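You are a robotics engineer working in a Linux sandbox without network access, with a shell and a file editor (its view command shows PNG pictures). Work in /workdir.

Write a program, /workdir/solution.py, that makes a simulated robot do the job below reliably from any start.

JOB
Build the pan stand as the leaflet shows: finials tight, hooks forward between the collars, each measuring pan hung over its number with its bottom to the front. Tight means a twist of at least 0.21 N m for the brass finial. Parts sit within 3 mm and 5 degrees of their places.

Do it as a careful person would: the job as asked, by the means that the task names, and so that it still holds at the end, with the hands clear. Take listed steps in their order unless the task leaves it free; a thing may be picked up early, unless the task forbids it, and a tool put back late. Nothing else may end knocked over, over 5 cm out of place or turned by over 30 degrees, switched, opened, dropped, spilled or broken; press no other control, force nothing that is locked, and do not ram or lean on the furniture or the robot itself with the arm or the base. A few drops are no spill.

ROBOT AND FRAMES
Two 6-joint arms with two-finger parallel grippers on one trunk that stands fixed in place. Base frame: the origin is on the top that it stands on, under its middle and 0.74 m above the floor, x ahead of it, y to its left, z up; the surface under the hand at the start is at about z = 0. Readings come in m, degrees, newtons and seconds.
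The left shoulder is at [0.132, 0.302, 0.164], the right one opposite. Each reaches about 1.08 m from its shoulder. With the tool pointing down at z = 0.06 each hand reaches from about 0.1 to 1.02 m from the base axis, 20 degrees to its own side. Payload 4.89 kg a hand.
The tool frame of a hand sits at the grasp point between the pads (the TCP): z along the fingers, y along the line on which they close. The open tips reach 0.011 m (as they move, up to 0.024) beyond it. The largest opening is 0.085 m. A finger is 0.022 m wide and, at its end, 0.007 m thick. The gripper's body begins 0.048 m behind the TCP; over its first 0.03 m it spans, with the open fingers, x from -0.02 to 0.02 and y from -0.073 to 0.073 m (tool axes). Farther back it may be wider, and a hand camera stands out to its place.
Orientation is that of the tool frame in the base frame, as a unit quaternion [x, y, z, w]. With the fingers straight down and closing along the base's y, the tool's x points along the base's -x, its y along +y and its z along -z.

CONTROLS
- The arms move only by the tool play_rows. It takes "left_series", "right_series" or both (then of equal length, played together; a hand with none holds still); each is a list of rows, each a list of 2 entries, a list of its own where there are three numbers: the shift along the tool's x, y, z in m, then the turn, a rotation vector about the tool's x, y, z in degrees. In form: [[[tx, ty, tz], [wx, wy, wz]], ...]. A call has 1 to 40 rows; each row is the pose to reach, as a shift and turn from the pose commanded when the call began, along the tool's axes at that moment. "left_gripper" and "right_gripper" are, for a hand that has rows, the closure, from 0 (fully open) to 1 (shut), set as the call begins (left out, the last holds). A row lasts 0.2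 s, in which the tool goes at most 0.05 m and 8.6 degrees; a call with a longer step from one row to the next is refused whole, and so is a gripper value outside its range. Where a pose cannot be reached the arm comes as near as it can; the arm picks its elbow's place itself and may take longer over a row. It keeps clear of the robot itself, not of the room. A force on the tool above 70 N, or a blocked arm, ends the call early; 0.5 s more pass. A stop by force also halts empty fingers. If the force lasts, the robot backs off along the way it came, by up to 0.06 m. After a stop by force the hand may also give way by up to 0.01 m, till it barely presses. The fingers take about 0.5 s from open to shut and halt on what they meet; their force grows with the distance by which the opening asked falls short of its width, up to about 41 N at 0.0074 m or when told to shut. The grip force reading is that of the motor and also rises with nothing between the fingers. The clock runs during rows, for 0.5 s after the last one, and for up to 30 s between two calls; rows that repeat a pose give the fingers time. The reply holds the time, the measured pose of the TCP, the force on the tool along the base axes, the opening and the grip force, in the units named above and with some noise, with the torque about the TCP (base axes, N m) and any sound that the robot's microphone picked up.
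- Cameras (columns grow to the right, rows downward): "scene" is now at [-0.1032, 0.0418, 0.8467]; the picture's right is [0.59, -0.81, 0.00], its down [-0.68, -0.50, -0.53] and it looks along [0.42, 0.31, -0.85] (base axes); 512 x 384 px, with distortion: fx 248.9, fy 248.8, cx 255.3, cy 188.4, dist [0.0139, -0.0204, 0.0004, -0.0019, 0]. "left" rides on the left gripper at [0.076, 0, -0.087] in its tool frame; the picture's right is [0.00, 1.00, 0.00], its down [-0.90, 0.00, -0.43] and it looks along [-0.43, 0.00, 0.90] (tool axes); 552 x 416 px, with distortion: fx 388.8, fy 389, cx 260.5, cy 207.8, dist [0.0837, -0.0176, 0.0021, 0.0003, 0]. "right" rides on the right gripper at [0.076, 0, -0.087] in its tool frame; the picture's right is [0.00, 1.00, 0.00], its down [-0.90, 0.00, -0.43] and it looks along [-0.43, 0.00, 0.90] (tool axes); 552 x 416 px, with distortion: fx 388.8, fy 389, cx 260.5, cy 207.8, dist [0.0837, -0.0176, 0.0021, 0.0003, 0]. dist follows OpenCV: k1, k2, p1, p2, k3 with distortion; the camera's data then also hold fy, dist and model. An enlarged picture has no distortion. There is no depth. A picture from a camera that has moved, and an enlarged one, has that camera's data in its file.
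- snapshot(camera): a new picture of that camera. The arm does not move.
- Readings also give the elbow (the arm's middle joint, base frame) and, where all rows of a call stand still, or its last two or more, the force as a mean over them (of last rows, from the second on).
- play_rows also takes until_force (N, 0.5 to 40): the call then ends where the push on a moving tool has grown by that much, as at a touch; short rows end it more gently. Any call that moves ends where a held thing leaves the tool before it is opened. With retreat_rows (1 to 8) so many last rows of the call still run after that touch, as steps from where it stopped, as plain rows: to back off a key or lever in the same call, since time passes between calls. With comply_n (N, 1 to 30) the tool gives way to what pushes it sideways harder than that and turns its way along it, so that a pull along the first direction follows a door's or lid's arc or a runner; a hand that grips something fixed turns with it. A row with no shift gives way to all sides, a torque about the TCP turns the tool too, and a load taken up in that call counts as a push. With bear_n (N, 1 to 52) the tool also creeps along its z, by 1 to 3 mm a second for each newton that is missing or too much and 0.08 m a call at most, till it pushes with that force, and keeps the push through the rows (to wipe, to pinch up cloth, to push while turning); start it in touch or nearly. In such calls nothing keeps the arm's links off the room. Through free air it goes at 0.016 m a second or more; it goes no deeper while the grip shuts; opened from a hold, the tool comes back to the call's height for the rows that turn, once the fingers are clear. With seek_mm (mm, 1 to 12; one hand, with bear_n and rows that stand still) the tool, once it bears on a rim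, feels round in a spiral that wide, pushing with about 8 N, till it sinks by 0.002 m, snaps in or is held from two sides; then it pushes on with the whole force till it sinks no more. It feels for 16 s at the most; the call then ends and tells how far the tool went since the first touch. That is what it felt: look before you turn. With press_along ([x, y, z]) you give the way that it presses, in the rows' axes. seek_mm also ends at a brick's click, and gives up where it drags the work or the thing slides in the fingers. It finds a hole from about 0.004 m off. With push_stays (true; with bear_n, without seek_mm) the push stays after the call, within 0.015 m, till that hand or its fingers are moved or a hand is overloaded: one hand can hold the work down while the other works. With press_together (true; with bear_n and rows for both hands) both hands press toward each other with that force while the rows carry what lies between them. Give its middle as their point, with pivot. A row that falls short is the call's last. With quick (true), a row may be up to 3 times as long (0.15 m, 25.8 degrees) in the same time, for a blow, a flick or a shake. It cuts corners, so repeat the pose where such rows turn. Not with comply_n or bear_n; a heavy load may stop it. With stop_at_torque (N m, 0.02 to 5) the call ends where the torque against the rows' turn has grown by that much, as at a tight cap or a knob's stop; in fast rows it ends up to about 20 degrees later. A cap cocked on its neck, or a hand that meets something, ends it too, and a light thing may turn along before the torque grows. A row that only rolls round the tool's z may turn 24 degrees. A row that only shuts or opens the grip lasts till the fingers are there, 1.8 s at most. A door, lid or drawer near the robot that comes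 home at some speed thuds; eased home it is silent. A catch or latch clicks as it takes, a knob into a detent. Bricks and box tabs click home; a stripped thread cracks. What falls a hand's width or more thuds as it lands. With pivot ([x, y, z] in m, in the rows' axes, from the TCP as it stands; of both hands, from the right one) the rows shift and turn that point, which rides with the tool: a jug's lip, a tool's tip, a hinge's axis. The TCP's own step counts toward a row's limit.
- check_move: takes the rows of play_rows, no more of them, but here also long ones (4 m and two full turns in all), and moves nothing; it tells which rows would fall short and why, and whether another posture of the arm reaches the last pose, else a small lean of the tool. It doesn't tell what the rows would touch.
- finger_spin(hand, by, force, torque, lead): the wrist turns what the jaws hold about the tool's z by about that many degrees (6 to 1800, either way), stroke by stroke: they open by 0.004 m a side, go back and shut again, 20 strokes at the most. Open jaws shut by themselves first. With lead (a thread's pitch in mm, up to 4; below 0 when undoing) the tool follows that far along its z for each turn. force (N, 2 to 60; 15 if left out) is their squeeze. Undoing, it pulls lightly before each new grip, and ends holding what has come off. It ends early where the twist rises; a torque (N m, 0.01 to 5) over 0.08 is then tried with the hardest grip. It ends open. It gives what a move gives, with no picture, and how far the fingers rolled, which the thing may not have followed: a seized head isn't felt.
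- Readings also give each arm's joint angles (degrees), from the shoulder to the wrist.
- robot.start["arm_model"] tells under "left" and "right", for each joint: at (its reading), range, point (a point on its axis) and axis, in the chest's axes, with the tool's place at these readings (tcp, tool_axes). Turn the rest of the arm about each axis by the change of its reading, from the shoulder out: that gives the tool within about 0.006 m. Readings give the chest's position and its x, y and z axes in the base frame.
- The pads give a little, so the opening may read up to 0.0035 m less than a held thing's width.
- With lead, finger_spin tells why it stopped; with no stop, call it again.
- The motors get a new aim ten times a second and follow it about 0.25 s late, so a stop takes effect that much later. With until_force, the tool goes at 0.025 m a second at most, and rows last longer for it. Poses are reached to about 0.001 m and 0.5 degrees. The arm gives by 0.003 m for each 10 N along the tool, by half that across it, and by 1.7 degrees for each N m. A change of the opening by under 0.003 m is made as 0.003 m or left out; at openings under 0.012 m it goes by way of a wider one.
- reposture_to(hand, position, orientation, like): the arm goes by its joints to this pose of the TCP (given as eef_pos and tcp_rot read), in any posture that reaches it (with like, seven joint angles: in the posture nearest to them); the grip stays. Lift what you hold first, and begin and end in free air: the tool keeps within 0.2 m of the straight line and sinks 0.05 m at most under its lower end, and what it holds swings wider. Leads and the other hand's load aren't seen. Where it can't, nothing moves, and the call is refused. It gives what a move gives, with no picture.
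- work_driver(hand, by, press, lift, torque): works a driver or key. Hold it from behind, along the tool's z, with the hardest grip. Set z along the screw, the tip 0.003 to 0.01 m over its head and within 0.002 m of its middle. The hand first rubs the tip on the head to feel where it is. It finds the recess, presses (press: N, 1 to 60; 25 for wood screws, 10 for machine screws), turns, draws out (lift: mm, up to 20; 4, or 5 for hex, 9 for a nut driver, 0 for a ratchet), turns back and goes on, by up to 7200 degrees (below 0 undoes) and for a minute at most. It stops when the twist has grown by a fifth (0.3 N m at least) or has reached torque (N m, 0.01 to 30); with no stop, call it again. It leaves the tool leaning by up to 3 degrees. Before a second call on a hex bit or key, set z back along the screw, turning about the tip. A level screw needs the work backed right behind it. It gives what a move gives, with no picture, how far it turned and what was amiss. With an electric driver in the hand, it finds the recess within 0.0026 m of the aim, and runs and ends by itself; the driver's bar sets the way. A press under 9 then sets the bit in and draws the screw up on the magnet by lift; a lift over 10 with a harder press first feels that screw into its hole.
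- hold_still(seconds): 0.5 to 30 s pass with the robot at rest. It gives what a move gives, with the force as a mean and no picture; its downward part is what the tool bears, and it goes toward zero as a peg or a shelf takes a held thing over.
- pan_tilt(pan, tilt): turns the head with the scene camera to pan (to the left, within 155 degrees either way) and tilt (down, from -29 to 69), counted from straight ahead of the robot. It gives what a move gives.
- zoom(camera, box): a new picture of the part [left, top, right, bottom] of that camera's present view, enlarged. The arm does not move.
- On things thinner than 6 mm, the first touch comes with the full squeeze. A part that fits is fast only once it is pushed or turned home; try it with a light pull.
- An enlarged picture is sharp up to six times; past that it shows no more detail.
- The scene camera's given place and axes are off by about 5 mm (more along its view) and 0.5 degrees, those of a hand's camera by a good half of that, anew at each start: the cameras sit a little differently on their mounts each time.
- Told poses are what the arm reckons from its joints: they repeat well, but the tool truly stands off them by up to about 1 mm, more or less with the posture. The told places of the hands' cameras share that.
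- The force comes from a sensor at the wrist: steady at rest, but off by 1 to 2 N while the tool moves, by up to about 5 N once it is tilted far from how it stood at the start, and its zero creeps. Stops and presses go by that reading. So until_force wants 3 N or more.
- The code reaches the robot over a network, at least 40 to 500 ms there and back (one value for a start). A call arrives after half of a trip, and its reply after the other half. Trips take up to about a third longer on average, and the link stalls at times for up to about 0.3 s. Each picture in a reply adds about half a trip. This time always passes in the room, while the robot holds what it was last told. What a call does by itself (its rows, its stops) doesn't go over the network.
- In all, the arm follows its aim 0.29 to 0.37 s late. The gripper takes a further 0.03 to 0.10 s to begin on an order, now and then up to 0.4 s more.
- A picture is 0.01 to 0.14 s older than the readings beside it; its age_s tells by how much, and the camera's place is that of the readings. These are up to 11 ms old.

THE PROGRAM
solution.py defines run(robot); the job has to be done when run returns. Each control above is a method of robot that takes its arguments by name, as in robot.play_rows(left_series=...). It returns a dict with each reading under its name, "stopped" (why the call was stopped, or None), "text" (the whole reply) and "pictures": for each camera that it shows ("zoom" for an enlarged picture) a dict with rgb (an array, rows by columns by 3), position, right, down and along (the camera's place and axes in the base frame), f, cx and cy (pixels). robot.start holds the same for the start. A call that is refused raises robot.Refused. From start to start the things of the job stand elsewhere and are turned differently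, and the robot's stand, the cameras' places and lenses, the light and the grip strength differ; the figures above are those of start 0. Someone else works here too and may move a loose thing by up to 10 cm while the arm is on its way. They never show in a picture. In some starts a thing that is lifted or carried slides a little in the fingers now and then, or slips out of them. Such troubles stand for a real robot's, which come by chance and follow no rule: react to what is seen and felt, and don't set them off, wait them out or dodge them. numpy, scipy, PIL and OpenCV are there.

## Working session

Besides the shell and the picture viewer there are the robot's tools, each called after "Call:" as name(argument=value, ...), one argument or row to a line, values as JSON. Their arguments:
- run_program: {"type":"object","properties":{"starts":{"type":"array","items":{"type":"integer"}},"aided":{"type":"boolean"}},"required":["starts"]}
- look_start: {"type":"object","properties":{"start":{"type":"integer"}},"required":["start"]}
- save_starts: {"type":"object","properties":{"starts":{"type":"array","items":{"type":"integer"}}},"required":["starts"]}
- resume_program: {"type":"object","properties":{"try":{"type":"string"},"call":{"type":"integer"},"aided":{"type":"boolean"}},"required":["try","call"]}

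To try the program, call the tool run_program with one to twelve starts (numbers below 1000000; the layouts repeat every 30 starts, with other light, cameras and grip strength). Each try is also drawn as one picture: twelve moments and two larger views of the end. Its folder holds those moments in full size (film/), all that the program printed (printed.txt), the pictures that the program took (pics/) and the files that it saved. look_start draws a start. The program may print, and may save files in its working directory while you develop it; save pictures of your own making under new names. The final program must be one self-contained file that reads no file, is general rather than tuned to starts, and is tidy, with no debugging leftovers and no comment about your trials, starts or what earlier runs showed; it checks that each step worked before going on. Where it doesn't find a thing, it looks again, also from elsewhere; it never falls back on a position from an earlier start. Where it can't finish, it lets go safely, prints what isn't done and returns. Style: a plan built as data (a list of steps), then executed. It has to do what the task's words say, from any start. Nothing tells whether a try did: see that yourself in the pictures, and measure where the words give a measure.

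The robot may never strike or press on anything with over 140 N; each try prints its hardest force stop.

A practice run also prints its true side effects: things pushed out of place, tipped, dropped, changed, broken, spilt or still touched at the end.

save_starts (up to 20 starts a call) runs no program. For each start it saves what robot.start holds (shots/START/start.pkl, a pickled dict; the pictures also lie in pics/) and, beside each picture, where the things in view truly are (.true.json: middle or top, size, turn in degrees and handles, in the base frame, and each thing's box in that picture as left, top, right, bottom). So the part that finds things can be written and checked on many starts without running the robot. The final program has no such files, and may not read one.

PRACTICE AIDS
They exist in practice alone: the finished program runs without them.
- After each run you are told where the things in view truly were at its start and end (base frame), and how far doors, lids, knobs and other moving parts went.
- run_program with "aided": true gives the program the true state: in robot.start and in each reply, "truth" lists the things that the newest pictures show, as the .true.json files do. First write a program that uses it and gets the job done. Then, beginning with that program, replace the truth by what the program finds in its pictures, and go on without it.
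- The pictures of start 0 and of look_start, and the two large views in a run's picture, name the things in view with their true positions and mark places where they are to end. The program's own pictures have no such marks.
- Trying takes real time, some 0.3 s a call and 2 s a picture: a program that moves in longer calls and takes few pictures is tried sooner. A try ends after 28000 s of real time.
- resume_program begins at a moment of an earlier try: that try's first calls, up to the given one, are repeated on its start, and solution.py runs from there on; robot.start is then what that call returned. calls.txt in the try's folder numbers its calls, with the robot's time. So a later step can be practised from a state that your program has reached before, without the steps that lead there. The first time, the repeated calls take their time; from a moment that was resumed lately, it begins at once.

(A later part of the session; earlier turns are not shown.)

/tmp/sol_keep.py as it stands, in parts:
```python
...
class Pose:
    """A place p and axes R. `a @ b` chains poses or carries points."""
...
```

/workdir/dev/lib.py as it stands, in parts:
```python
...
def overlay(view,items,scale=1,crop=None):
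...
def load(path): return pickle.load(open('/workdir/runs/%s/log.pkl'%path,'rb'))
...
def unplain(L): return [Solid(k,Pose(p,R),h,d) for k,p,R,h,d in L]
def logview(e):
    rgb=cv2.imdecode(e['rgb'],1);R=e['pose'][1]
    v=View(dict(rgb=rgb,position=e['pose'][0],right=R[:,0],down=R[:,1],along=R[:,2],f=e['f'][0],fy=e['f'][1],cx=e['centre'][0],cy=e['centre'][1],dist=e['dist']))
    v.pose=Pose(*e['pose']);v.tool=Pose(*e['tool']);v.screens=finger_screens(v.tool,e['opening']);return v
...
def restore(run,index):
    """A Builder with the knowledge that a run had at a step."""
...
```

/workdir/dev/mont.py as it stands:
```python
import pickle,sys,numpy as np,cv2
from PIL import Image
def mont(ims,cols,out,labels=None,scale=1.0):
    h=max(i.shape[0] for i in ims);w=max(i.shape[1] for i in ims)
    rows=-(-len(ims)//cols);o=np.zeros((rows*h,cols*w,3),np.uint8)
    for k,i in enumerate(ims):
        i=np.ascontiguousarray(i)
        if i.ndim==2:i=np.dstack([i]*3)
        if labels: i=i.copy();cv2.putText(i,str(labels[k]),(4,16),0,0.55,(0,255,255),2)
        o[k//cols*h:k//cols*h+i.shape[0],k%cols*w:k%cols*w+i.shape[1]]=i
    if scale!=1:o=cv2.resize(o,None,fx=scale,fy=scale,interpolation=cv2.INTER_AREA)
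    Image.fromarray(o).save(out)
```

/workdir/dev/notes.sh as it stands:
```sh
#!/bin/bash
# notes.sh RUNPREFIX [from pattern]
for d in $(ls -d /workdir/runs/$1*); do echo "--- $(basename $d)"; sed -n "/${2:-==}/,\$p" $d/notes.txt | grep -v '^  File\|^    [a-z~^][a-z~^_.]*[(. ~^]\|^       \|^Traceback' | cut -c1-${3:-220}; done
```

Call:
run_program(
  starts=[107,108,109,110,111,112,113,114,115,116,117,118],
)

```text
start 107: the program ran to its end; ended at 1122 s after 425 calls; force stops 0; side effects: none; picture: runs/035_start107/film.png
truly, at the start (base frame, m): limestone foot middle [0.287, 0.462, 0.024], turned 94.0 degrees; square brass post middle [0.294, 0.076, 0.123], turned 93.0 degrees; square brass post middle [0.288, 0.176, 0.123], turned 93.0 degrees; collared brass rail middle [0.532, 0.468, 0.009], turned 88.0 degrees; saddle hook middle [0.409, 0.061, 0.049], turned 93.0 degrees; saddle hook middle [0.407, 0.108, 0.049], turned 93.0 degrees; saddle hook middle [0.404, 0.156, 0.049], turned 93.0 degrees; saddle hook middle [0.401, 0.204, 0.049], turned 93.0 degrees; tiny measuring pan middle [0.299, 0.761, 0.024], turned -89.0 degrees; small measuring pan middle [0.455, 0.865, 0.026], turned -89.0 degrees; medium measuring pan middle [0.297, 0.861, 0.028], turned -89.0 degrees; large measuring pan middle [0.457, 0.765, 0.029], turned -89.0 degrees; brass finial middle [0.477, 0.072, 0.027], turned -11.0 degrees; brass finial middle [0.483, 0.187, 0.027], turned 93.0 degrees; hook board middle [0.391, 0.132, 0.037], turned 93.0 degrees; pan board middle [0.375, 0.813, 0.006], turned 91.0 degrees
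truly, at the end (base frame, m): limestone foot middle [0.343, 0.468, 0.024], turned 96.0 degrees; square brass post middle [0.326, 0.627, 0.132], turned 95.0 degrees; square brass post middle [0.361, 0.309, 0.132], turned 95.0 degrees; collared brass rail middle [0.35, 0.469, 0.228], turned 94.0 degrees; saddle hook middle [0.357, 0.577, 0.212], turned 94.0 degrees; saddle hook middle [0.361, 0.506, 0.211], turned 94.0 degrees; saddle hook middle [0.366, 0.433, 0.211], turned 94.0 degrees; saddle hook middle [0.371, 0.362, 0.211], turned 94.0 degrees; tiny measuring pan middle [0.379, 0.363, 0.143], turned -86.0 degrees; small measuring pan middle [0.375, 0.434, 0.139], turned -86.0 degrees; medium measuring pan middle [0.368, 0.506, 0.136], turned -86.0 degrees; large measuring pan middle [0.474, 0.843, 0.029], turned -72.0 degrees; brass finial middle [0.361, 0.309, 0.25], turned -34.0 degrees; brass finial middle [0.326, 0.627, 0.25], turned 63.0 degrees; rail board middle [0.469, 0.463, 0.009], turned 91.0 degrees; pan board middle [0.375, 0.813, 0.006], turned 91.0 degrees
60 ml pan | Not done: 60 ml pan, 80 ml pan
END clock 1122 real 790 calls 425 pics 139

start 108: the program ran to its end; ended at 1126 s after 437 calls; force stops 0; side effects: none; picture: runs/035_start108/film.png
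truly, at the start (base frame, m): limestone foot middle [0.244, 0.57, 0.024], turned 92.0 degrees; square brass post middle [0.255, 0.192, 0.123], turned 82.0 degrees; square brass post middle [0.269, 0.29, 0.123], turned 82.0 degrees; collared brass rail middle [0.433, 0.626, 0.024], turned 122.0 degrees; saddle hook middle [0.365, 0.153, 0.049], turned 82.0 degrees; saddle hook middle [0.372, 0.201, 0.049], turned 82.0 degrees; saddle hook middle [0.379, 0.248, 0.049], turned 82.0 degrees; saddle hook middle [0.386, 0.296, 0.049], turned 82.0 degrees; tiny measuring pan middle [0.249, 0.873, 0.024], turned -90.0 degrees; small measuring pan middle [0.407, 0.973, 0.026], turned -90.0 degrees; medium measuring pan middle [0.249, 0.973, 0.028], turned -90.0 degrees; large measuring pan middle [0.407, 0.873, 0.029], turned -90.0 degrees; brass finial middle [0.43, 0.154, 0.027], turned 75.0 degrees; brass finial middle [0.45, 0.244, 0.027], turned 75.0 degrees; pan stand leaflet middle [-0.007, 0.981, 0.133], turned 89.0 degrees; pan board middle [0.326, 0.923, 0.006], turned 90.0 degrees
truly, at the end (base frame, m): limestone foot middle [0.299, 0.569, 0.024], turned 95.0 degrees; square brass post middle [0.285, 0.729, 0.132], turned 93.0 degrees; collared brass rail middle [0.299, 0.57, 0.228], turned 95.0 degrees; saddle hook middle [0.303, 0.679, 0.211], turned 95.0 degrees; saddle hook middle [0.309, 0.608, 0.211], turned 95.0 degrees; saddle hook middle [0.315, 0.534, 0.211], turned 95.0 degrees; small measuring pan middle [0.324, 0.535, 0.139], turned -85.0 degrees; medium measuring pan middle [0.316, 0.609, 0.136], turned -85.0 degrees; large measuring pan middle [0.31, 0.68, 0.133], turned -85.0 degrees; brass finial middle [0.285, 0.729, 0.25], turned 45.0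 degrees; rail board middle [0.411, 0.566, 0.009], turned 92.0 degrees; pan board middle [0.326, 0.923, 0.006], turned 90.0 degrees
80 ml pan |    refit 80 ml pan [148] 0.48  [ -0.3  -1.1 -11.9] mm [ 1.53 -8.66 -0.55] deg
END clock 1126 real 794 calls 437 pics 149

start 109: the program ran to its end; ended at 960 s after 373 calls; force stops 0; side effects: none; picture: runs/035_start109/film.png
truly, at the start (base frame, m): limestone foot middle [0.289, 0.414, 0.024], turned 82.0 degrees; square brass post middle [0.285, 0.035, 0.123], turned 90.0 degrees; square brass post middle [0.285, 0.135, 0.123], turned 90.0 degrees; collared brass rail middle [0.497, 0.411, 0.025], turned 84.0 degrees; saddle hook middle [0.399, 0.013, 0.049], turned 90.0 degrees; saddle hook middle [0.399, 0.061, 0.049], turned 90.0 degrees; saddle hook middle [0.399, 0.109, 0.049], turned 90.0 degrees; saddle hook middle [0.399, 0.157, 0.049], turned 90.0 degrees; tiny measuring pan middle [0.308, 0.696, 0.024], turned -85.0 degrees; small measuring pan middle [0.457, 0.809, 0.026], turned -85.0 degrees; medium measuring pan middle [0.299, 0.796, 0.028], turned -85.0 degrees; large measuring pan middle [0.465, 0.709, 0.029], turned -85.0 degrees; brass finial middle [0.48, 0.035, 0.027], turned 90.0 degrees; brass finial middle [0.48, 0.135, 0.027], turned 90.0 degrees; rail board middle [0.497, 0.411, 0.009], turned 84.0 degrees; hook board middle [0.385, 0.085, 0.037], turned 90.0 degrees
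truly, at the end (base frame, m): limestone foot middle [0.359, 0.414, 0.024], turned 86.0 degrees; square brass post middle [0.371, 0.574, 0.132], turned 84.0 degrees; square brass post middle [0.347, 0.255, 0.132], turned 85.0 degrees; collared brass rail middle [0.359, 0.414, 0.228], turned 86.0 degrees; saddle hook middle [0.381, 0.52, 0.212], turned 87.0 degrees; saddle hook middle [0.375, 0.449, 0.211], turned 86.0 degrees; saddle hook middle [0.37, 0.376, 0.211], turned 86.0 degrees; saddle hook middle [0.365, 0.305, 0.211], turned 86.0 degrees; tiny measuring pan middle [0.373, 0.304, 0.143], turned -94.0 degrees; small measuring pan middle [0.378, 0.375, 0.139], turned -94.0 degrees; medium measuring pan middle [0.382, 0.448, 0.136], turned -94.0 degrees; brass finial middle [0.347, 0.255, 0.25], turned 67.0 degrees; brass finial middle [0.371, 0.574, 0.25], turned 66.0 degrees; rail board middle [0.497, 0.411, 0.009], turned 84.0 degrees; pan board middle [0.38, 0.752, 0.006], turned 95.0 degrees; hook board middle [0.385, 0.085, 0.037], turned 90.0 degrees
60 ml pan | Not done: 60 ml pan, 80 ml pan
END clock 960 real 691 calls 373 pics 135

start 110: the program ran to its end; ended at 1031 s after 403 calls; force stops 0; side effects: none; picture: runs/035_start110/film.png
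truly, at the start (base frame, m): limestone foot middle [0.3, 0.564, 0.024], turned 84.0 degrees; square brass post middle [0.308, 0.162, 0.123], turned 93.0 degrees; square brass post middle [0.304, 0.262, 0.123], turned 92.0 degrees; collared brass rail middle [0.457, 0.6, 0.024], turned -86.0 degrees; saddle hook middle [0.423, 0.146, 0.049], turned 93.0 degrees; saddle hook middle [0.419, 0.242, 0.049], turned 93.0 degrees; saddle hook middle [0.416, 0.29, 0.049], turned 93.0 degrees; tiny measuring pan middle [0.298, 0.85, 0.024], turned -90.0 degrees; small measuring pan middle [0.456, 0.95, 0.026], turned -90.0 degrees; large measuring pan middle [0.456, 0.85, 0.029], turned -90.0 degrees; brass finial middle [0.518, 0.166, 0.027], turned 167.0 degrees; brass finial middle [0.498, 0.272, 0.027], turned 93.0 degrees; rail board middle [0.475, 0.561, 0.009], turned 80.0 degrees; hook board middle [0.405, 0.217, 0.037], turned 93.0 degrees
truly, at the end (base frame, m): limestone foot middle [0.356, 0.582, 0.024], turned 85.0 degrees; square brass post middle [0.371, 0.741, 0.132], turned 83.0 degrees; collared brass rail middle [0.356, 0.581, 0.228], turned -95.0 degrees; saddle hook middle [0.38, 0.688, 0.212], turned 86.0 degrees; saddle hook middle [0.373, 0.615, 0.211], turned 85.0 degrees; small measuring pan middle [0.375, 0.542, 0.139], turned -95.0 degrees; medium measuring pan middle [0.38, 0.615, 0.136], turned -95.0 degrees; large measuring pan middle [0.456, 0.85, 0.029], turned -90.0 degrees; brass finial middle [0.371, 0.741, 0.25], turned 66.0 degrees; rail board middle [0.475, 0.56, 0.009], turned 80.0 degrees; pan board middle [0.375, 0.9, 0.006], turned 90.0 degrees; pan stand leaflet middle [0.072, 0.874, 0.133], turned 93.0 degrees
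80 ml pan | Not done: 80 ml pan
END clock 1030 real 730 calls 403 pics 145

start 111: the program ran to its end; ended at 1015 s after 399 calls; force stops 0; side effects: none; picture: runs/035_start111/film.png
truly, at the start (base frame, m): limestone foot middle [0.292, 0.409, 0.024], turned 95.0 degrees; square brass post middle [0.304, 0.014, 0.123], turned 93.0 degrees; square brass post middle [0.298, 0.114, 0.123], turned 93.0 degrees; collared brass rail middle [0.471, 0.404, 0.023], turned -117.0 degrees; saddle hook middle [0.419, -0.001, 0.049], turned 93.0 degrees; saddle hook middle [0.416, 0.047, 0.049], turned 93.0 degrees; saddle hook middle [0.414, 0.095, 0.049], turned 93.0 degrees; saddle hook middle [0.411, 0.143, 0.049], turned 93.0 degrees; small measuring pan middle [0.462, 0.796, 0.026], turned -93.0 degrees; medium measuring pan middle [0.304, 0.805, 0.028], turned -93.0 degrees; large measuring pan middle [0.457, 0.697, 0.029], turned -93.0 degrees; brass finial middle [0.499, 0.026, 0.027], turned 93.0 degrees; brass finial middle [0.492, 0.126, 0.027], turned 93.0 degrees; hook board middle [0.401, 0.07, 0.037], turned 93.0 degrees; pan board middle [0.378, 0.751, 0.006], turned 87.0 degrees; rail board middle [0.494, 0.417, 0.009], turned 81.0 degrees
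truly, at the end (base frame, m): limestone foot middle [0.348, 0.414, 0.024], turned 93.0 degrees; square brass post middle [0.338, 0.574, 0.132], turned 92.0 degrees; square brass post middle [0.357, 0.255, 0.132], turned 92.0 degrees; collared brass rail middle [0.347, 0.414, 0.228], turned -87.0 degrees; saddle hook middle [0.354, 0.524, 0.211], turned 93.0 degrees; saddle hook middle [0.358, 0.452, 0.211], turned 93.0 degrees; saddle hook middle [0.367, 0.308, 0.211], turned 93.0 degrees; tiny measuring pan middle [0.375, 0.308, 0.143], turned -87.0 degrees; small measuring pan middle [0.371, 0.381, 0.139], turned -87.0 degrees; medium measuring pan middle [0.367, 0.452, 0.136], turned -86.0 degrees; large measuring pan middle [0.363, 0.524, 0.133], turned -87.0 degrees; brass finial middle [0.357, 0.255, 0.25], turned 69.0 degrees; rail board middle [0.494, 0.417, 0.009], turned 81.0 degrees; pan board middle [0.378, 0.751, 0.006], turned 87.0 degrees
80 ml pan |    refit 80 ml pan [140] 0.54  [-0.4  0.4 -9. ] mm [ 0.15 -2.88 -0.69] deg
END clock 1015 real 733 calls 399 pics 141

start 112: the program ran to its end; ended at 1088 s after 441 calls; force stops 0; side effects: none; picture: runs/035_start112/film.png
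truly, at the start (base frame, m): limestone foot middle [0.251, 0.568, 0.024], turned 82.0 degrees; square brass post middle [0.233, 0.173, 0.123], turned 88.0 degrees; square brass post middle [0.237, 0.273, 0.123], turned 88.0 degrees; collared brass rail middle [0.423, 0.631, 0.025], turned 75.0 degrees; saddle hook middle [0.346, 0.147, 0.049], turned 88.0 degrees; saddle hook middle [0.348, 0.195, 0.049], turned 88.0 degrees; saddle hook middle [0.35, 0.243, 0.049], turned 88.0 degrees; saddle hook middle [0.352, 0.291, 0.049], turned 88.0 degrees; large measuring pan middle [0.406, 0.85, 0.029], turned -90.0 degrees; brass finial middle [0.438, 0.184, 0.027], turned -92.0 degrees; brass finial middle [0.432, 0.266, 0.027], turned 88.0 degrees; rail board middle [0.434, 0.567, 0.009], turned 90.0 degrees; hook board middle [0.335, 0.219, 0.037], turned 88.0 degrees
truly, at the end (base frame, m): limestone foot middle [0.308, 0.572, 0.024], turned 92.0 degrees; square brass post middle [0.304, 0.732, 0.132], turned 90.0 degrees; collared brass rail middle [0.308, 0.572, 0.228], turned 92.0 degrees; saddle hook middle [0.318, 0.679, 0.211], turned 92.0 degrees; saddle hook middle [0.32, 0.609, 0.211], turned 92.0 degrees; small measuring pan middle [0.331, 0.536, 0.139], turned -88.0 degrees; medium measuring pan middle [0.328, 0.609, 0.136], turned -89.0 degrees; large measuring pan middle [0.325, 0.68, 0.133], turned -88.0 degrees; brass finial middle [0.304, 0.732, 0.25], turned 59.0 degrees; rail board middle [0.442, 0.568, 0.009], turned 90.0 degrees; pan board middle [0.325, 0.9, 0.006], turned 90.0 degrees
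80 ml pan | Not done: 80 ml pan
END clock 1088 real 766 calls 441 pics 156

start 113: the program ran to its end; ended at 1008 s after 396 calls; force stops 0; side effects: none; picture: runs/035_start113/film.png
truly, at the start (base frame, m): limestone foot middle [0.279, 0.406, 0.024], turned 88.0 degrees; square brass post middle [0.287, 0.022, 0.123], turned 84.0 degrees; square brass post middle [0.298, 0.121, 0.123], turned 84.0 degrees; collared brass rail middle [0.533, 0.453, 0.009], turned -91.0 degrees; saddle hook middle [0.399, -0.013, 0.049], turned 84.0 degrees; saddle hook middle [0.404, 0.035, 0.049], turned 84.0 degrees; saddle hook middle [0.409, 0.083, 0.049], turned 84.0 degrees; saddle hook middle [0.414, 0.131, 0.049], turned 84.0 degrees; tiny measuring pan middle [0.306, 0.709, 0.024], turned -86.0 degrees; small measuring pan middle [0.457, 0.819, 0.026], turned -86.0 degrees; medium measuring pan middle [0.299, 0.809, 0.028], turned -86.0 degrees; large measuring pan middle [0.463, 0.72, 0.029], turned -86.0 degrees; brass finial middle [0.46, -0.005, 0.027], turned -133.0 degrees; brass finial middle [0.492, 0.1, 0.027], turned 84.0 degrees; hook board middle [0.392, 0.061, 0.037], turned 84.0 degrees; rail board middle [0.479, 0.417, 0.009], turned 90.0 degrees
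truly, at the end (base frame, m): limestone foot middle [0.351, 0.406, 0.024], turned 90.0 degrees; square brass post middle [0.352, 0.566, 0.132], turned 88.0 degrees; square brass post middle [0.35, 0.246, 0.132], turned 88.0 degrees; collared brass rail middle [0.351, 0.406, 0.228], turned -90.0 degrees; saddle hook middle [0.365, 0.514, 0.211], turned 90.0 degrees; saddle hook middle [0.365, 0.441, 0.211], turned 90.0 degrees; saddle hook middle [0.365, 0.297, 0.211], turned 90.0 degrees; tiny measuring pan middle [0.373, 0.297, 0.143], turned -90.0 degrees; small measuring pan middle [0.373, 0.37, 0.139], turned -90.0 degrees; medium measuring pan middle [0.374, 0.441, 0.136], turned -90.0 degrees; large measuring pan middle [0.373, 0.514, 0.133], turned -90.0 degrees; brass finial middle [0.351, 0.246, 0.25], turned -164.0 degrees; rail board middle [0.479, 0.418, 0.009], turned 90.0 degrees; pan board middle [0.379, 0.764, 0.006], turned 94.0 degrees; pan stand leaflet middle [0.031, 0.753, 0.133], turned 102.0 degrees
80 ml pan |    refit 80 ml pan [137] 0.50  [-2.   0.1 -9.7] mm [ 0.55 -4.04 -1.47] deg
END clock 1008 real 727 calls 396 pics 138

start 114: the program ran to its end; ended at 810 s after 259 calls; force stops 0; side effects: none; picture: runs/035_start114/film.png
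truly, at the start (base frame, m): square brass post middle [0.239, -0.023, 0.123], turned 91.0 degrees; square brass post middle [0.237, 0.077, 0.123], turned 91.0 degrees; collared brass rail middle [0.445, 0.363, 0.025], turned 93.0 degrees; saddle hook middle [0.353, -0.044, 0.049], turned 91.0 degrees; saddle hook middle [0.353, 0.004, 0.049], turned 91.0 degrees; saddle hook middle [0.352, 0.052, 0.049], turned 91.0 degrees; saddle hook middle [0.352, 0.1, 0.049], turned 91.0 degrees; small measuring pan middle [0.407, 0.769, 0.026], turned -90.0 degrees; large measuring pan middle [0.406, 0.669, 0.029], turned -90.0 degrees; brass finial middle [0.434, -0.021, 0.027], turned 91.0 degrees; brass finial middle [0.432, 0.079, 0.027], turned 91.0 degrees; rail board middle [0.445, 0.363, 0.009], turned 93.0 degrees; hook board middle [0.338, 0.028, 0.037], turned 91.0 degrees; pan board middle [0.325, 0.72, 0.006], turned 90.0 degrees
truly, at the end (base frame, m): limestone foot middle [0.307, 0.374, 0.024], turned 88.0 degrees; square brass post middle [0.302, 0.214, 0.132], turned 87.0 degrees; collared brass rail middle [0.307, 0.374, 0.228], turned 88.0 degrees; saddle hook middle [0.37, 0.049, 0.019], turned -65.0 degrees; saddle hook middle [0.322, 0.409, 0.212], turned 88.0 degrees; hook board middle [0.338, 0.028, 0.037], turned 91.0 degrees; rail board middle [0.445, 0.363, 0.009], turned 93.0 degrees
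hook 4 |    SLIP hook 1 hand [393.6  23.5 174.3] mm [  89.51  -31.94 -178.6 ] deg part [393.3  30.4 159.1] mm [ 0.26  1.19 -3.05] deg from [338.8 -43.5  75. ] mm [ 0.18 -0.36 -0.03] deg
END clock 810 real 567 calls 259 pics 90

start 115: the program ran to its end; ended at 1041 s after 398 calls; force stops 0; side effects: none; picture: runs/035_start115/film.png
truly, at the start (base frame, m): limestone foot middle [0.231, 0.423, 0.024], turned 95.0 degrees; square brass post middle [0.248, 0.034, 0.123], turned 89.0 degrees; square brass post middle [0.249, 0.134, 0.123], turned 89.0 degrees; collared brass rail middle [0.458, 0.403, 0.027], turned 90.0 degrees; saddle hook middle [0.361, 0.01, 0.049], turned 89.0 degrees; saddle hook middle [0.362, 0.058, 0.049], turned 89.0 degrees; saddle hook middle [0.363, 0.106, 0.049], turned 89.0 degrees; saddle hook middle [0.364, 0.154, 0.049], turned 89.0 degrees; small measuring pan middle [0.406, 0.8, 0.026], turned -90.0 degrees; large measuring pan middle [0.406, 0.7, 0.029], turned -90.0 degrees; brass finial middle [0.443, 0.03, 0.027], turned 89.0 degrees; brass finial middle [0.444, 0.13, 0.027], turned 89.0 degrees; hook board middle [0.348, 0.082, 0.037], turned 89.0 degrees; rail board middle [0.436, 0.429, 0.009], turned 93.0 degrees; pan board middle [0.325, 0.75, 0.006], turned 90.0 degrees
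truly, at the end (base frame, m): limestone foot middle [0.303, 0.426, 0.024], turned 90.0 degrees; square brass post middle [0.304, 0.586, 0.132], turned 88.0 degrees; square brass post middle [0.302, 0.266, 0.132], turned 88.0 degrees; collared brass rail middle [0.302, 0.426, 0.228], turned 90.0 degrees; saddle hook middle [0.317, 0.533, 0.211], turned 90.0 degrees; saddle hook middle [0.316, 0.462, 0.211], turned 90.0 degrees; saddle hook middle [0.316, 0.39, 0.211], turned 90.0 degrees; saddle hook middle [0.315, 0.318, 0.211], turned 90.0 degrees; tiny measuring pan middle [0.324, 0.318, 0.143], turned -90.0 degrees; small measuring pan middle [0.324, 0.39, 0.139], turned -90.0 degrees; medium measuring pan middle [0.324, 0.462, 0.136], turned -90.0 degrees; large measuring pan middle [0.325, 0.533, 0.133], turned -90.0 degrees; brass finial middle [0.302, 0.266, 0.25], turned 61.0 degrees; rail board middle [0.436, 0.429, 0.009], turned 93.0 degrees; pan board middle [0.325, 0.75, 0.006], turned 90.0 degrees
80 ml pan |    refit 80 ml pan [135] 0.63  [ -2.3   0.  -11.3] mm [ 0.52 -3.76 -0.87] deg
END clock 1041 real 731 calls 398 pics 136

start 116: the program ran to its end; ended at 1081 s after 400 calls; force stops 0; side effects: none; picture: runs/035_start116/film.png
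truly, at the start (base frame, m): limestone foot middle [0.223, 0.471, 0.024], turned 88.0 degrees; square brass post middle [0.25, 0.065, 0.123], turned 83.0 degrees; square brass post middle [0.261, 0.164, 0.123], turned 83.0 degrees; collared brass rail middle [0.452, 0.481, 0.022], turned 111.0 degrees; saddle hook middle [0.361, 0.03, 0.049], turned 83.0 degrees; saddle hook middle [0.366, 0.077, 0.049], turned 83.0 degrees; saddle hook middle [0.372, 0.125, 0.049], turned 83.0 degrees; saddle hook middle [0.378, 0.173, 0.049], turned 83.0 degrees; tiny measuring pan middle [0.248, 0.75, 0.024], turned -90.0 degrees; small measuring pan middle [0.406, 0.85, 0.026], turned -90.0 degrees; medium measuring pan middle [0.248, 0.85, 0.028], turned -90.0 degrees; large measuring pan middle [0.406, 0.75, 0.029], turned -90.0 degrees; brass finial middle [0.443, 0.042, 0.027], turned 83.0 degrees; brass finial middle [0.443, 0.16, 0.027], turned 115.0 degrees; pan board middle [0.325, 0.8, 0.006], turned 90.0 degrees; hook board middle [0.355, 0.103, 0.037], turned 83.0 degrees
truly, at the end (base frame, m): limestone foot middle [0.31, 0.471, 0.024], turned 91.0 degrees; square brass post middle [0.308, 0.631, 0.132], turned 89.0 degrees; square brass post middle [0.311, 0.311, 0.132], turned 89.0 degrees; collared brass rail middle [0.31, 0.47, 0.228], turned 91.0 degrees; saddle hook middle [0.322, 0.578, 0.211], turned 91.0 degrees; saddle hook middle [0.323, 0.506, 0.211], turned 91.0 degrees; saddle hook middle [0.324, 0.434, 0.211], turned 91.0 degrees; saddle hook middle [0.325, 0.363, 0.211], turned 91.0 degrees; tiny measuring pan middle [0.333, 0.363, 0.143], turned -89.0 degrees; small measuring pan middle [0.332, 0.434, 0.139], turned -89.0 degrees; medium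 measuring pan middle [0.331, 0.506, 0.136], turned -89.0 degrees; large measuring pan middle [0.329, 0.578, 0.133], turned -89.0 degrees; brass finial middle [0.312, 0.311, 0.25], turned 60.0 degrees; brass finial middle [0.308, 0.631, 0.25], turned 81.0 degrees; rail board middle [0.42, 0.462, 0.009], turned 92.0 degrees; pan board middle [0.325, 0.8, 0.006], turned 90.0 degrees
80 ml pan |    refit 80 ml pan [134] 0.62  [-2.1 -1.1 -8.3] mm [ 1.06 -3.57 -0.86] deg
END clock 1081 real 760 calls 400 pics 135

start 117: the program ran to its end; ended at 1098 s after 426 calls; force stops 0; side effects: none; picture: runs/035_start117/film.png
truly, at the start (base frame, m): limestone foot middle [0.303, 0.411, 0.024], turned 85.0 degrees; square brass post middle [0.297, 0.024, 0.123], turned 85.0 degrees; square brass post middle [0.306, 0.124, 0.123], turned 85.0 degrees; collared brass rail middle [0.469, 0.415, 0.025], turned 78.0 degrees; saddle hook middle [0.409, -0.008, 0.049], turned 85.0 degrees; saddle hook middle [0.413, 0.04, 0.049], turned 85.0 degrees; saddle hook middle [0.417, 0.088, 0.049], turned 85.0 degrees; saddle hook middle [0.422, 0.136, 0.049], turned 85.0 degrees; small measuring pan middle [0.463, 0.808, 0.026], turned -92.0 degrees; large measuring pan middle [0.458, 0.709, 0.029], turned -92.0 degrees; brass finial middle [0.476, -0.006, 0.027], turned -54.0 degrees; brass finial middle [0.472, 0.109, 0.027], turned 178.0 degrees; hook board middle [0.401, 0.065, 0.037], turned 85.0 degrees; rail board middle [0.469, 0.415, 0.009], turned 78.0 degrees; pan board middle [0.379, 0.762, 0.006], turned 88.0 degrees
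truly, at the end (base frame, m): limestone foot middle [0.358, 0.404, 0.024], turned 86.0 degrees; square brass post middle [0.371, 0.564, 0.132], turned 84.0 degrees; square brass post middle [0.346, 0.245, 0.132], turned 85.0 degrees; collared brass rail middle [0.358, 0.404, 0.228], turned 86.0 degrees; saddle hook middle [0.38, 0.509, 0.211], turned 86.0 degrees; saddle hook middle [0.374, 0.438, 0.211], turned 86.0 degrees; saddle hook middle [0.363, 0.296, 0.211], turned 86.0 degrees; tiny measuring pan middle [0.371, 0.295, 0.143], turned -94.0 degrees; small measuring pan middle [0.377, 0.367, 0.139], turned -94.0 degrees; medium measuring pan middle [0.382, 0.437, 0.136], turned -94.0 degrees; large measuring pan middle [0.387, 0.508, 0.133], turned -94.0 degrees; brass finial middle [0.346, 0.245, 0.25], turned -83.0 degrees; brass finial middle [0.371, 0.564, 0.25], turned 153.0 degrees; rail board middle [0.474, 0.415, 0.009], turned 83.0 degrees; pan board middle [0.379, 0.762, 0.006], turned 88.0 degrees
80 ml pan | Not done: 80 ml pan
END clock 1098 real 762 calls 426 pics 150

start 118: the program ran to its end; ended at 1148 s after 415 calls; force stops 0; side effects: none; picture: runs/035_start118/film.png
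truly, at the start (base frame, m): limestone foot middle [0.306, 0.424, 0.024], turned 74.0 degrees; square brass post middle [0.297, 0.014, 0.123], turned 95.0 degrees; square brass post middle [0.289, 0.114, 0.123], turned 95.0 degrees; collared brass rail middle [0.531, 0.471, 0.009], turned 93.0 degrees; saddle hook middle [0.413, 0.002, 0.049], turned 95.0 degrees; saddle hook middle [0.409, 0.05, 0.049], turned 95.0 degrees; saddle hook middle [0.405, 0.097, 0.049], turned 95.0 degrees; saddle hook middle [0.401, 0.145, 0.049], turned 95.0 degrees; tiny measuring pan middle [0.298, 0.712, 0.024], turned -91.0 degrees; small measuring pan middle [0.458, 0.808, 0.026], turned -91.0 degrees; medium measuring pan middle [0.3, 0.812, 0.028], turned -91.0 degrees; large measuring pan middle [0.456, 0.708, 0.029], turned -91.0 degrees; brass finial middle [0.491, 0.03, 0.027], turned 95.0 degrees; brass finial middle [0.483, 0.13, 0.027], turned 95.0 degrees; hook board middle [0.393, 0.072, 0.037], turned 95.0 degrees; pan board middle [0.376, 0.76, 0.006], turned 89.0 degrees
truly, at the end (base frame, m): limestone foot middle [0.355, 0.395, 0.024], turned 87.0 degrees; square brass post middle [0.365, 0.555, 0.132], turned 85.0 degrees; square brass post middle [0.346, 0.235, 0.132], turned 85.0 degrees; collared brass rail middle [0.355, 0.396, 0.228], turned 87.0 degrees; saddle hook middle [0.375, 0.503, 0.211], turned 87.0 degrees; saddle hook middle [0.371, 0.431, 0.211], turned 87.0 degrees; saddle hook middle [0.367, 0.359, 0.211], turned 87.0 degrees; saddle hook middle [0.362, 0.288, 0.211], turned 87.0 degrees; tiny measuring pan middle [0.37, 0.287, 0.143], turned -93.0 degrees; small measuring pan middle [0.375, 0.359, 0.139], turned -93.0 degrees; medium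 measuring pan middle [0.379, 0.43, 0.136], turned -93.0 degrees; large measuring pan middle [0.383, 0.502, 0.133], turned -93.0 degrees; brass finial middle [0.346, 0.235, 0.25], turned 66.0 degrees; brass finial middle [0.365, 0.555, 0.25], turned 65.0 degrees; rail board middle [0.47, 0.42, 0.009], turned 90.0 degrees; pan board middle [0.376, 0.76, 0.006], turned 89.0 degrees
80 ml pan | Not done: 80 ml pan
END clock 1146 real 772 calls 415 pics 145
```

```bash
cd /workdir && for s in 107 109 110 112 117 118; do dev/notes.sh 035_start$s "== 18" 150 | grep -v "width\|touch$" | awk '/Not done|stayed|^--- |: /{print p2; print p1; print; p1="";p2=""; next}{p2=p1;p1=$0}' | grep -v '^$' | head -14; done; grep -h "short" runs/035*/notes.txt | head -0; for s in 107 111 114; do dev/notes.sh 035_start$s "== 13" 150 | sed '/== 17/,$d' | grep "short\|refit hook . \[[0-9]*\] .*" | awk '/short/{print;getline;print}'; done
```

```text
--- 035_start107
   refit 60 ml pan [127] 0.17 FAILED [ 1.9 -0.4  3.4] mm [ 0.47 10.89 -0.35] deg
   refit 60 ml pan [128] 0.25 FAILED [ 7.5  1.1 -1.5] mm [-0.49 -0.9  -1.2 ] deg
60 ml pan: the 60 ml pan has not stayed in its place
   refit hook 2 [129, 130] 0.53  [0.  0.1 0.1] mm [-0.4   1.56  0.54] deg
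   seen [ 0.2 36.1  8.9] mm [ 1.02 -1.25 -0.21] deg
60 ml pan: no room to take the 60 ml pan
   refit hook 2 [131, 132] 0.50  [0. 0. 0.] mm [-1.14  0.39  0.48] deg
   seen [ 0.3 36.2  8.9] mm [-0.13 -0.86  0.3 ] deg
60 ml pan: no room to take the 60 ml pan
   refit hook 2 [133, 134] 0.49  [ 0.  -0.2 -0. ] mm [-0.6  -0.07  0.44] deg
   seen [ 0.3 36.   8.9] mm [-0.73 -0.92  0.75] deg
60 ml pan: no room to take the 60 ml pan
   refit hook 2 [135, 136] 0.49  [0.  0.1 0.1] mm [ 0.22  0.1  -0.13] deg
--- 035_start109
   refit 60 ml pan [123] 0.08 FAILED [ 2.5 -2.2 -0. ] mm [1.14 2.78 0.37] deg
   refit 60 ml pan [124] 0.29 FAILED [ 8.1  0.4 -5.2] mm [-0.36 -9.36 -2.61] deg
60 ml pan: the 60 ml pan has not stayed in its place
   refit hook 2 [125, 126] 0.43  [ 0.1 -0.1  0.1] mm [ 0.65 -0.53 -0.16] deg
   seen [ 0.6 36.2  9.1] mm [ 1.97 -2.69 -0.71] deg
60 ml pan: no room to take the 60 ml pan
   refit hook 2 [127, 128] 0.43  [ 0.1 -0.  -0. ] mm [ 0.34  1.88 -0.09] deg
   seen [ 0.7 36.2  9.1] mm [ 2.29 -0.81 -0.82] deg
60 ml pan: no room to take the 60 ml pan
   refit hook 2 [129, 130] 0.42  [ 0.1 -0.   0.1] mm [ 0.07 -0.1  -0.02] deg
   seen [ 0.7 36.2  9.2] mm [ 2.36 -0.91 -0.84] deg
60 ml pan: no room to take the 60 ml pan
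   refit hook 2 [131, 132] 0.40  [0.1 0.  0. ] mm [-0.07 -0.17  0.01] deg
--- 035_start110
   refit hook 1 [133, 134] 0.63  [-0.1 -0.6  0.5] mm [1.06 0.82 0.08] deg
   seen [  0.2 108.5   9.3] mm [ 1.15  1.59 -0.1 ] deg
80 ml pan: no room to take the 80 ml pan
   refit hook 1 [135, 136] 0.62  [ 0.1 -0.1 -0. ] mm [-0.1   0.12  0.09] deg
   seen [  0.2 108.4   9.3] mm [ 1.06  1.72 -0.01] deg
80 ml pan: no room to take the 80 ml pan
   refit hook 1 [137, 138] 0.61  [0.  0.1 0. ] mm [ 0.21 -0.   -0.2 ] deg
   seen [  0.2 108.5   9.3] mm [ 1.27  1.71 -0.2 ] deg
80 ml pan: no room to take the 80 ml pan
   refit hook 1 [139, 140] 0.61  [0. 0. 0.] mm [ 0.03  0.01 -0.03] deg
   seen [  0.3 108.5   9.3] mm [ 1.3   1.73 -0.23] deg
80 ml pan: no room to take the 80 ml pan
   refit hook 1 [141, 142] 0.61  [ 0. -0.  0.] mm [-0.02 -0.    0.01] deg
--- 035_start112
   refit 80 ml pan [144] 0.19 FAILED [2.7 0.3 1.6] mm [-0.16  4.47  0.68] deg
   refit 80 ml pan [145] 0.29 FAILED [ 3.5  0.4 -2.2] mm [0.21 6.05 0.21] deg
80 ml pan: the 80 ml pan has not stayed in its place
   refit hook 1 [146, 147] 0.57  [-0.  -0.3  0.1] mm [-0.05 -0.49 -0.03] deg
   seen [ -0.5 107.    8.8] mm [-0.25 -2.48  0.14] deg
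80 ml pan: no room to take the 80 ml pan
   refit hook 1 [148, 149] 0.56  [-0.  -0.  -0.1] mm [-0.06  0.34 -0.  ] deg
   seen [ -0.5 106.9   8.8] mm [-0.31 -2.14  0.15] deg
80 ml pan: no room to take the 80 ml pan
   refit hook 1 [150, 151] 0.56  [ 0.1  0.  -0. ] mm [ 0.16 -0.15 -0.03] deg
   seen [ -0.4 107.    8.7] mm [-0.16 -2.28  0.11] deg
80 ml pan: no room to take the 80 ml pan
   refit hook 1 [152, 153] 0.56  [-0. -0.  0.] mm [-0.11 -0.05  0.08] deg
--- 035_start117
   refit 80 ml pan [138] 0.12 FAILED [-5.9  0.8  4.7] mm [-1.08  5.05  0.61] deg
   refit 80 ml pan [139] 0.19 FAILED [ 7.1  0.1 -1.7] mm [-0.88 -2.08  0.68] deg
80 ml pan: the 80 ml pan has not stayed in its place
   refit hook 1 [140, 141] 0.36  [ 0.1  0.1 -0.1] mm [-0.62  1.   -0.13] deg
   seen [  0.2 106.    8.7] mm [-0.42 -1.97  0.58] deg
80 ml pan: no room to take the 80 ml pan
   refit hook 1 [142, 143] 0.34  [ 0.  -0.   0.1] mm [0.11 0.35 0.05] deg
   seen [  0.2 106.    8.7] mm [-0.3  -1.62  0.62] deg
80 ml pan: no room to take the 80 ml pan
   refit hook 1 [144, 145] 0.37  [ 0. -0.  0.] mm [-0.    0.09  0.13] deg
   seen [  0.3 105.9   8.8] mm [-0.31 -1.53  0.75] deg
80 ml pan: no room to take the 80 ml pan
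   refit hook 1 [146, 147] 0.36  [ 0.1  0.  -0. ] mm [ 0.02  0.13 -0.09] deg
--- 035_start118
   refit 80 ml pan [133] 0.21 FAILED [2.8 0.6 3.9] mm [-0.    9.65 -1.03] deg
   refit 80 ml pan [134] 0.20 FAILED [ 6.5 -0.6 -2.1] mm [-0.53 -2.44  0.74] deg
80 ml pan: the 80 ml pan has not stayed in its place
   refit hook 1 [135, 136] 0.44  [-0.   0.3  0. ] mm [-0.39  0.97 -0.16] deg
   seen [ -0.5 107.9   8.5] mm [ 0.14 -3.3   0.01] deg
80 ml pan: no room to take the 80 ml pan
   refit hook 1 [137, 138] 0.46  [ 0.  -0.   0.2] mm [ 0.6   1.23 -0.18] deg
   seen [ -0.5 107.8   8.7] mm [ 0.74 -2.07 -0.21] deg
80 ml pan: no room to take the 80 ml pan
   refit hook 1 [139, 140] 0.45  [-0.  -0.   0.1] mm [-0.25  0.93  0.14] deg
   seen [ -0.5 107.8   8.7] mm [ 0.49 -1.15 -0.06] deg
80 ml pan: no room to take the 80 ml pan
   refit hook 1 [141, 142] 0.44  [0. 0. 0.] mm [ 0.91  1.39 -0.36] deg
   short 0.0007158145723966391 [-0.2 -0.6  2.2]
   refit hook 4 [75] 0.72  [ 0.4  0.6 -1. ] mm [ 0.24 -0.37 -0.42] deg
   short 0.0008078251940140946 [-0.4 -0.3  2.4]
   refit hook 3 [83] 0.53  [ 0.4  0.7 -1. ] mm [-0.35  0.48 -0.16] deg
   short 0.0007105731525792747 [-0.2  0.   2.6]
   refit hook 2 [91] 0.52  [ 0.4  1.  -1. ] mm [-0.32  0.39 -0.22] deg
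   short 7.89997098578632e-05 [0.1 0.1 2.8]
   refit hook 1 [99] 0.55  [ 0.4  0.5 -1.1] mm [-0.21  0.56 -0.13] deg
   short 0.0002157472792519155 [-1.6 -0.1  0.7]
   refit hook 4 [78] 0.39  [ 0.3  0.3 -0.8] mm [0.25 0.1  0.45] deg
   short 0.0007981370930020271 [-1.1 -0.6  0.7]
   refit hook 3 [86] 0.66  [ 0.4  1.5 -1.3] mm [-0.13 -0.61 -0.15] deg
   short 0.0007223855213659702 [-1.6 -1.   1.2]
   refit hook 2 [94] 0.45  [ 0.3  2.  -0.1] mm [ 0.5   0.86 -0.11] deg
   short 0.0006230370993973722 [-1.  -0.3  0.2]
   refit hook 1 [102] 0.67  [ 0.3 -0.6 -1.5] mm [0.58 0.06 0.58] deg
   short 0.000622065659224541 [-1.  -1.6  0.1]
   refit hook 4 [71] 0.74  [ 0.5 -0.1 -1. ] mm [ 0.67 -0.42 -0.41] deg
   short 0.0007077243560867919 [-0.4 -2.   1.5]
   refit hook 3 [79] 0.75  [ 0.  -0.3 -1. ] mm [-0.   -0.04 -0.45] deg
   short 0.003031985322070163 [-0.1 -2.9  0.7]
   refit hook 2 [87] 0.45  [-0.2  0.1 -0.9] mm [-0.18  1.1  -0.22] deg
```

```bash
cd /workdir/dev && python3 - <<'E'
from lib import *
ims=[];lab=[]
for run,ns in (('035_start107',(126,127,128)),('035_start117',(137,138,139))):
    L=load(run)
    for n in ns:
        e=L[n];v=logview(e);im=v.rgb
        sh,p0,p1,scr=e['fits'][0]
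        ims.append(overlay(v,[(unplain(sh),Pose(*p1))]));lab.append('%s %d'%(run[-3:],n))
mont(ims,3,'/workdir/pics/a.png',lab)
b=restore('035_start110',21)
pan=b.parts['80 ml pan'];print(pan.pose,b.parts['hook 1'].pose,b.wall)
E
grep -h "refit .. ml pan" /workdir/runs/035_start1{07,08,11,13}/notes.txt | awk '{print}' | grep -v "0\. *\] mm \[.* 0\. *0\. *\] deg" | cut -c1-110 | head -40
```

```text
[490.5 851.7  34.5] mm [-179.95    0.      0.  ] deg [368.6 689.4 237.2] mm [-5.18  0.77 -0.19] deg -0.22999999999999982
   refit 25 ml pan [108] 0.60  [-2.2  0.7 -7.8] mm [ 0.03 -3.38  0.02] deg
   refit 40 ml pan [117] 0.58  [-1.  -0.4 -7.7] mm [ 0.72 -1.68 -0.61] deg
   refit 60 ml pan [126] 0.31 FAILED [-0.2 -5.4  0.4] mm [ 4.02  2.65 -2.15] deg
   refit 60 ml pan [127] 0.17 FAILED [ 1.9 -0.4  3.4] mm [ 0.47 10.89 -0.35] deg
   refit 60 ml pan [128] 0.25 FAILED [ 7.5  1.1 -1.5] mm [-0.49 -0.9  -1.2 ] deg
   refit 25 ml pan [117] 0.51  [-2.6  0.1 -7.7] mm [ 0.64 -2.35 -0.58] deg
   refit 40 ml pan [126] 0.61  [ -2.5  -0.9 -11.7] mm [ 1.15 -3.55 -0.96] deg
   refit 40 ml pan [127] 0.45  [  2.4   0.2 -11.3] mm [ 1.13 -5.12 -1.09] deg
   refit 40 ml pan [128] 0.52  [ -0.4  -0.1 -10.6] mm [ 0.95 -6.13 -0.61] deg
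   refit 60 ml pan [137] 0.62  [-2.2 -0.8 -8.2] mm [ 1.05 -2.71 -0.05] deg
   refit 80 ml pan [146] 0.23 FAILED [-2.1 -4.3 -7.8] mm [ 1.84 -1.38  1.07] deg
   refit 80 ml pan [147] 0.09 FAILED [ 0.3 -1.1 -2.3] mm [0.25 2.34 1.49] deg
   refit 80 ml pan [148] 0.48  [ -0.3  -1.1 -11.9] mm [ 1.53 -8.66 -0.55] deg
   refit 25 ml pan [111] 0.48  [-2.1  1.1 -7.2] mm [-0.77 -1.94  1.93] deg
   refit 40 ml pan [120] 0.52  [-1.9 -1.5 -9.3] mm [ 1.26 -2.35 -0.49] deg
   refit 40 ml pan [121] 0.44  [ 4.   0.1 -9.3] mm [ 0.29 -4.9   0.02] deg
   refit 40 ml pan [122] 0.48  [ 0.6  0.2 -8.1] mm [ 0.45 -5.77  0.34] deg
   refit 60 ml pan [131] 0.53  [-1.1 -0.1 -6.8] mm [ 0.37 -1.76 -0.21] deg
   refit 80 ml pan [140] 0.54  [-0.4  0.4 -9. ] mm [ 0.15 -2.88 -0.69] deg
   refit 25 ml pan [110] 0.56  [-0.1  0.5 -2.4] mm [ 0.4  -0.41 -1.12] deg
   refit 40 ml pan [119] 0.57  [-1.2  0.1 -5.4] mm [ 0.33 -1.83 -0.65] deg
   refit 60 ml pan [128] 0.52  [-1.2 -0.7 -8.1] mm [ 0.74 -3.26 -1.  ] deg
   refit 80 ml pan [137] 0.50  [-2.   0.1 -9.7] mm [ 0.55 -4.04 -1.47] deg
```

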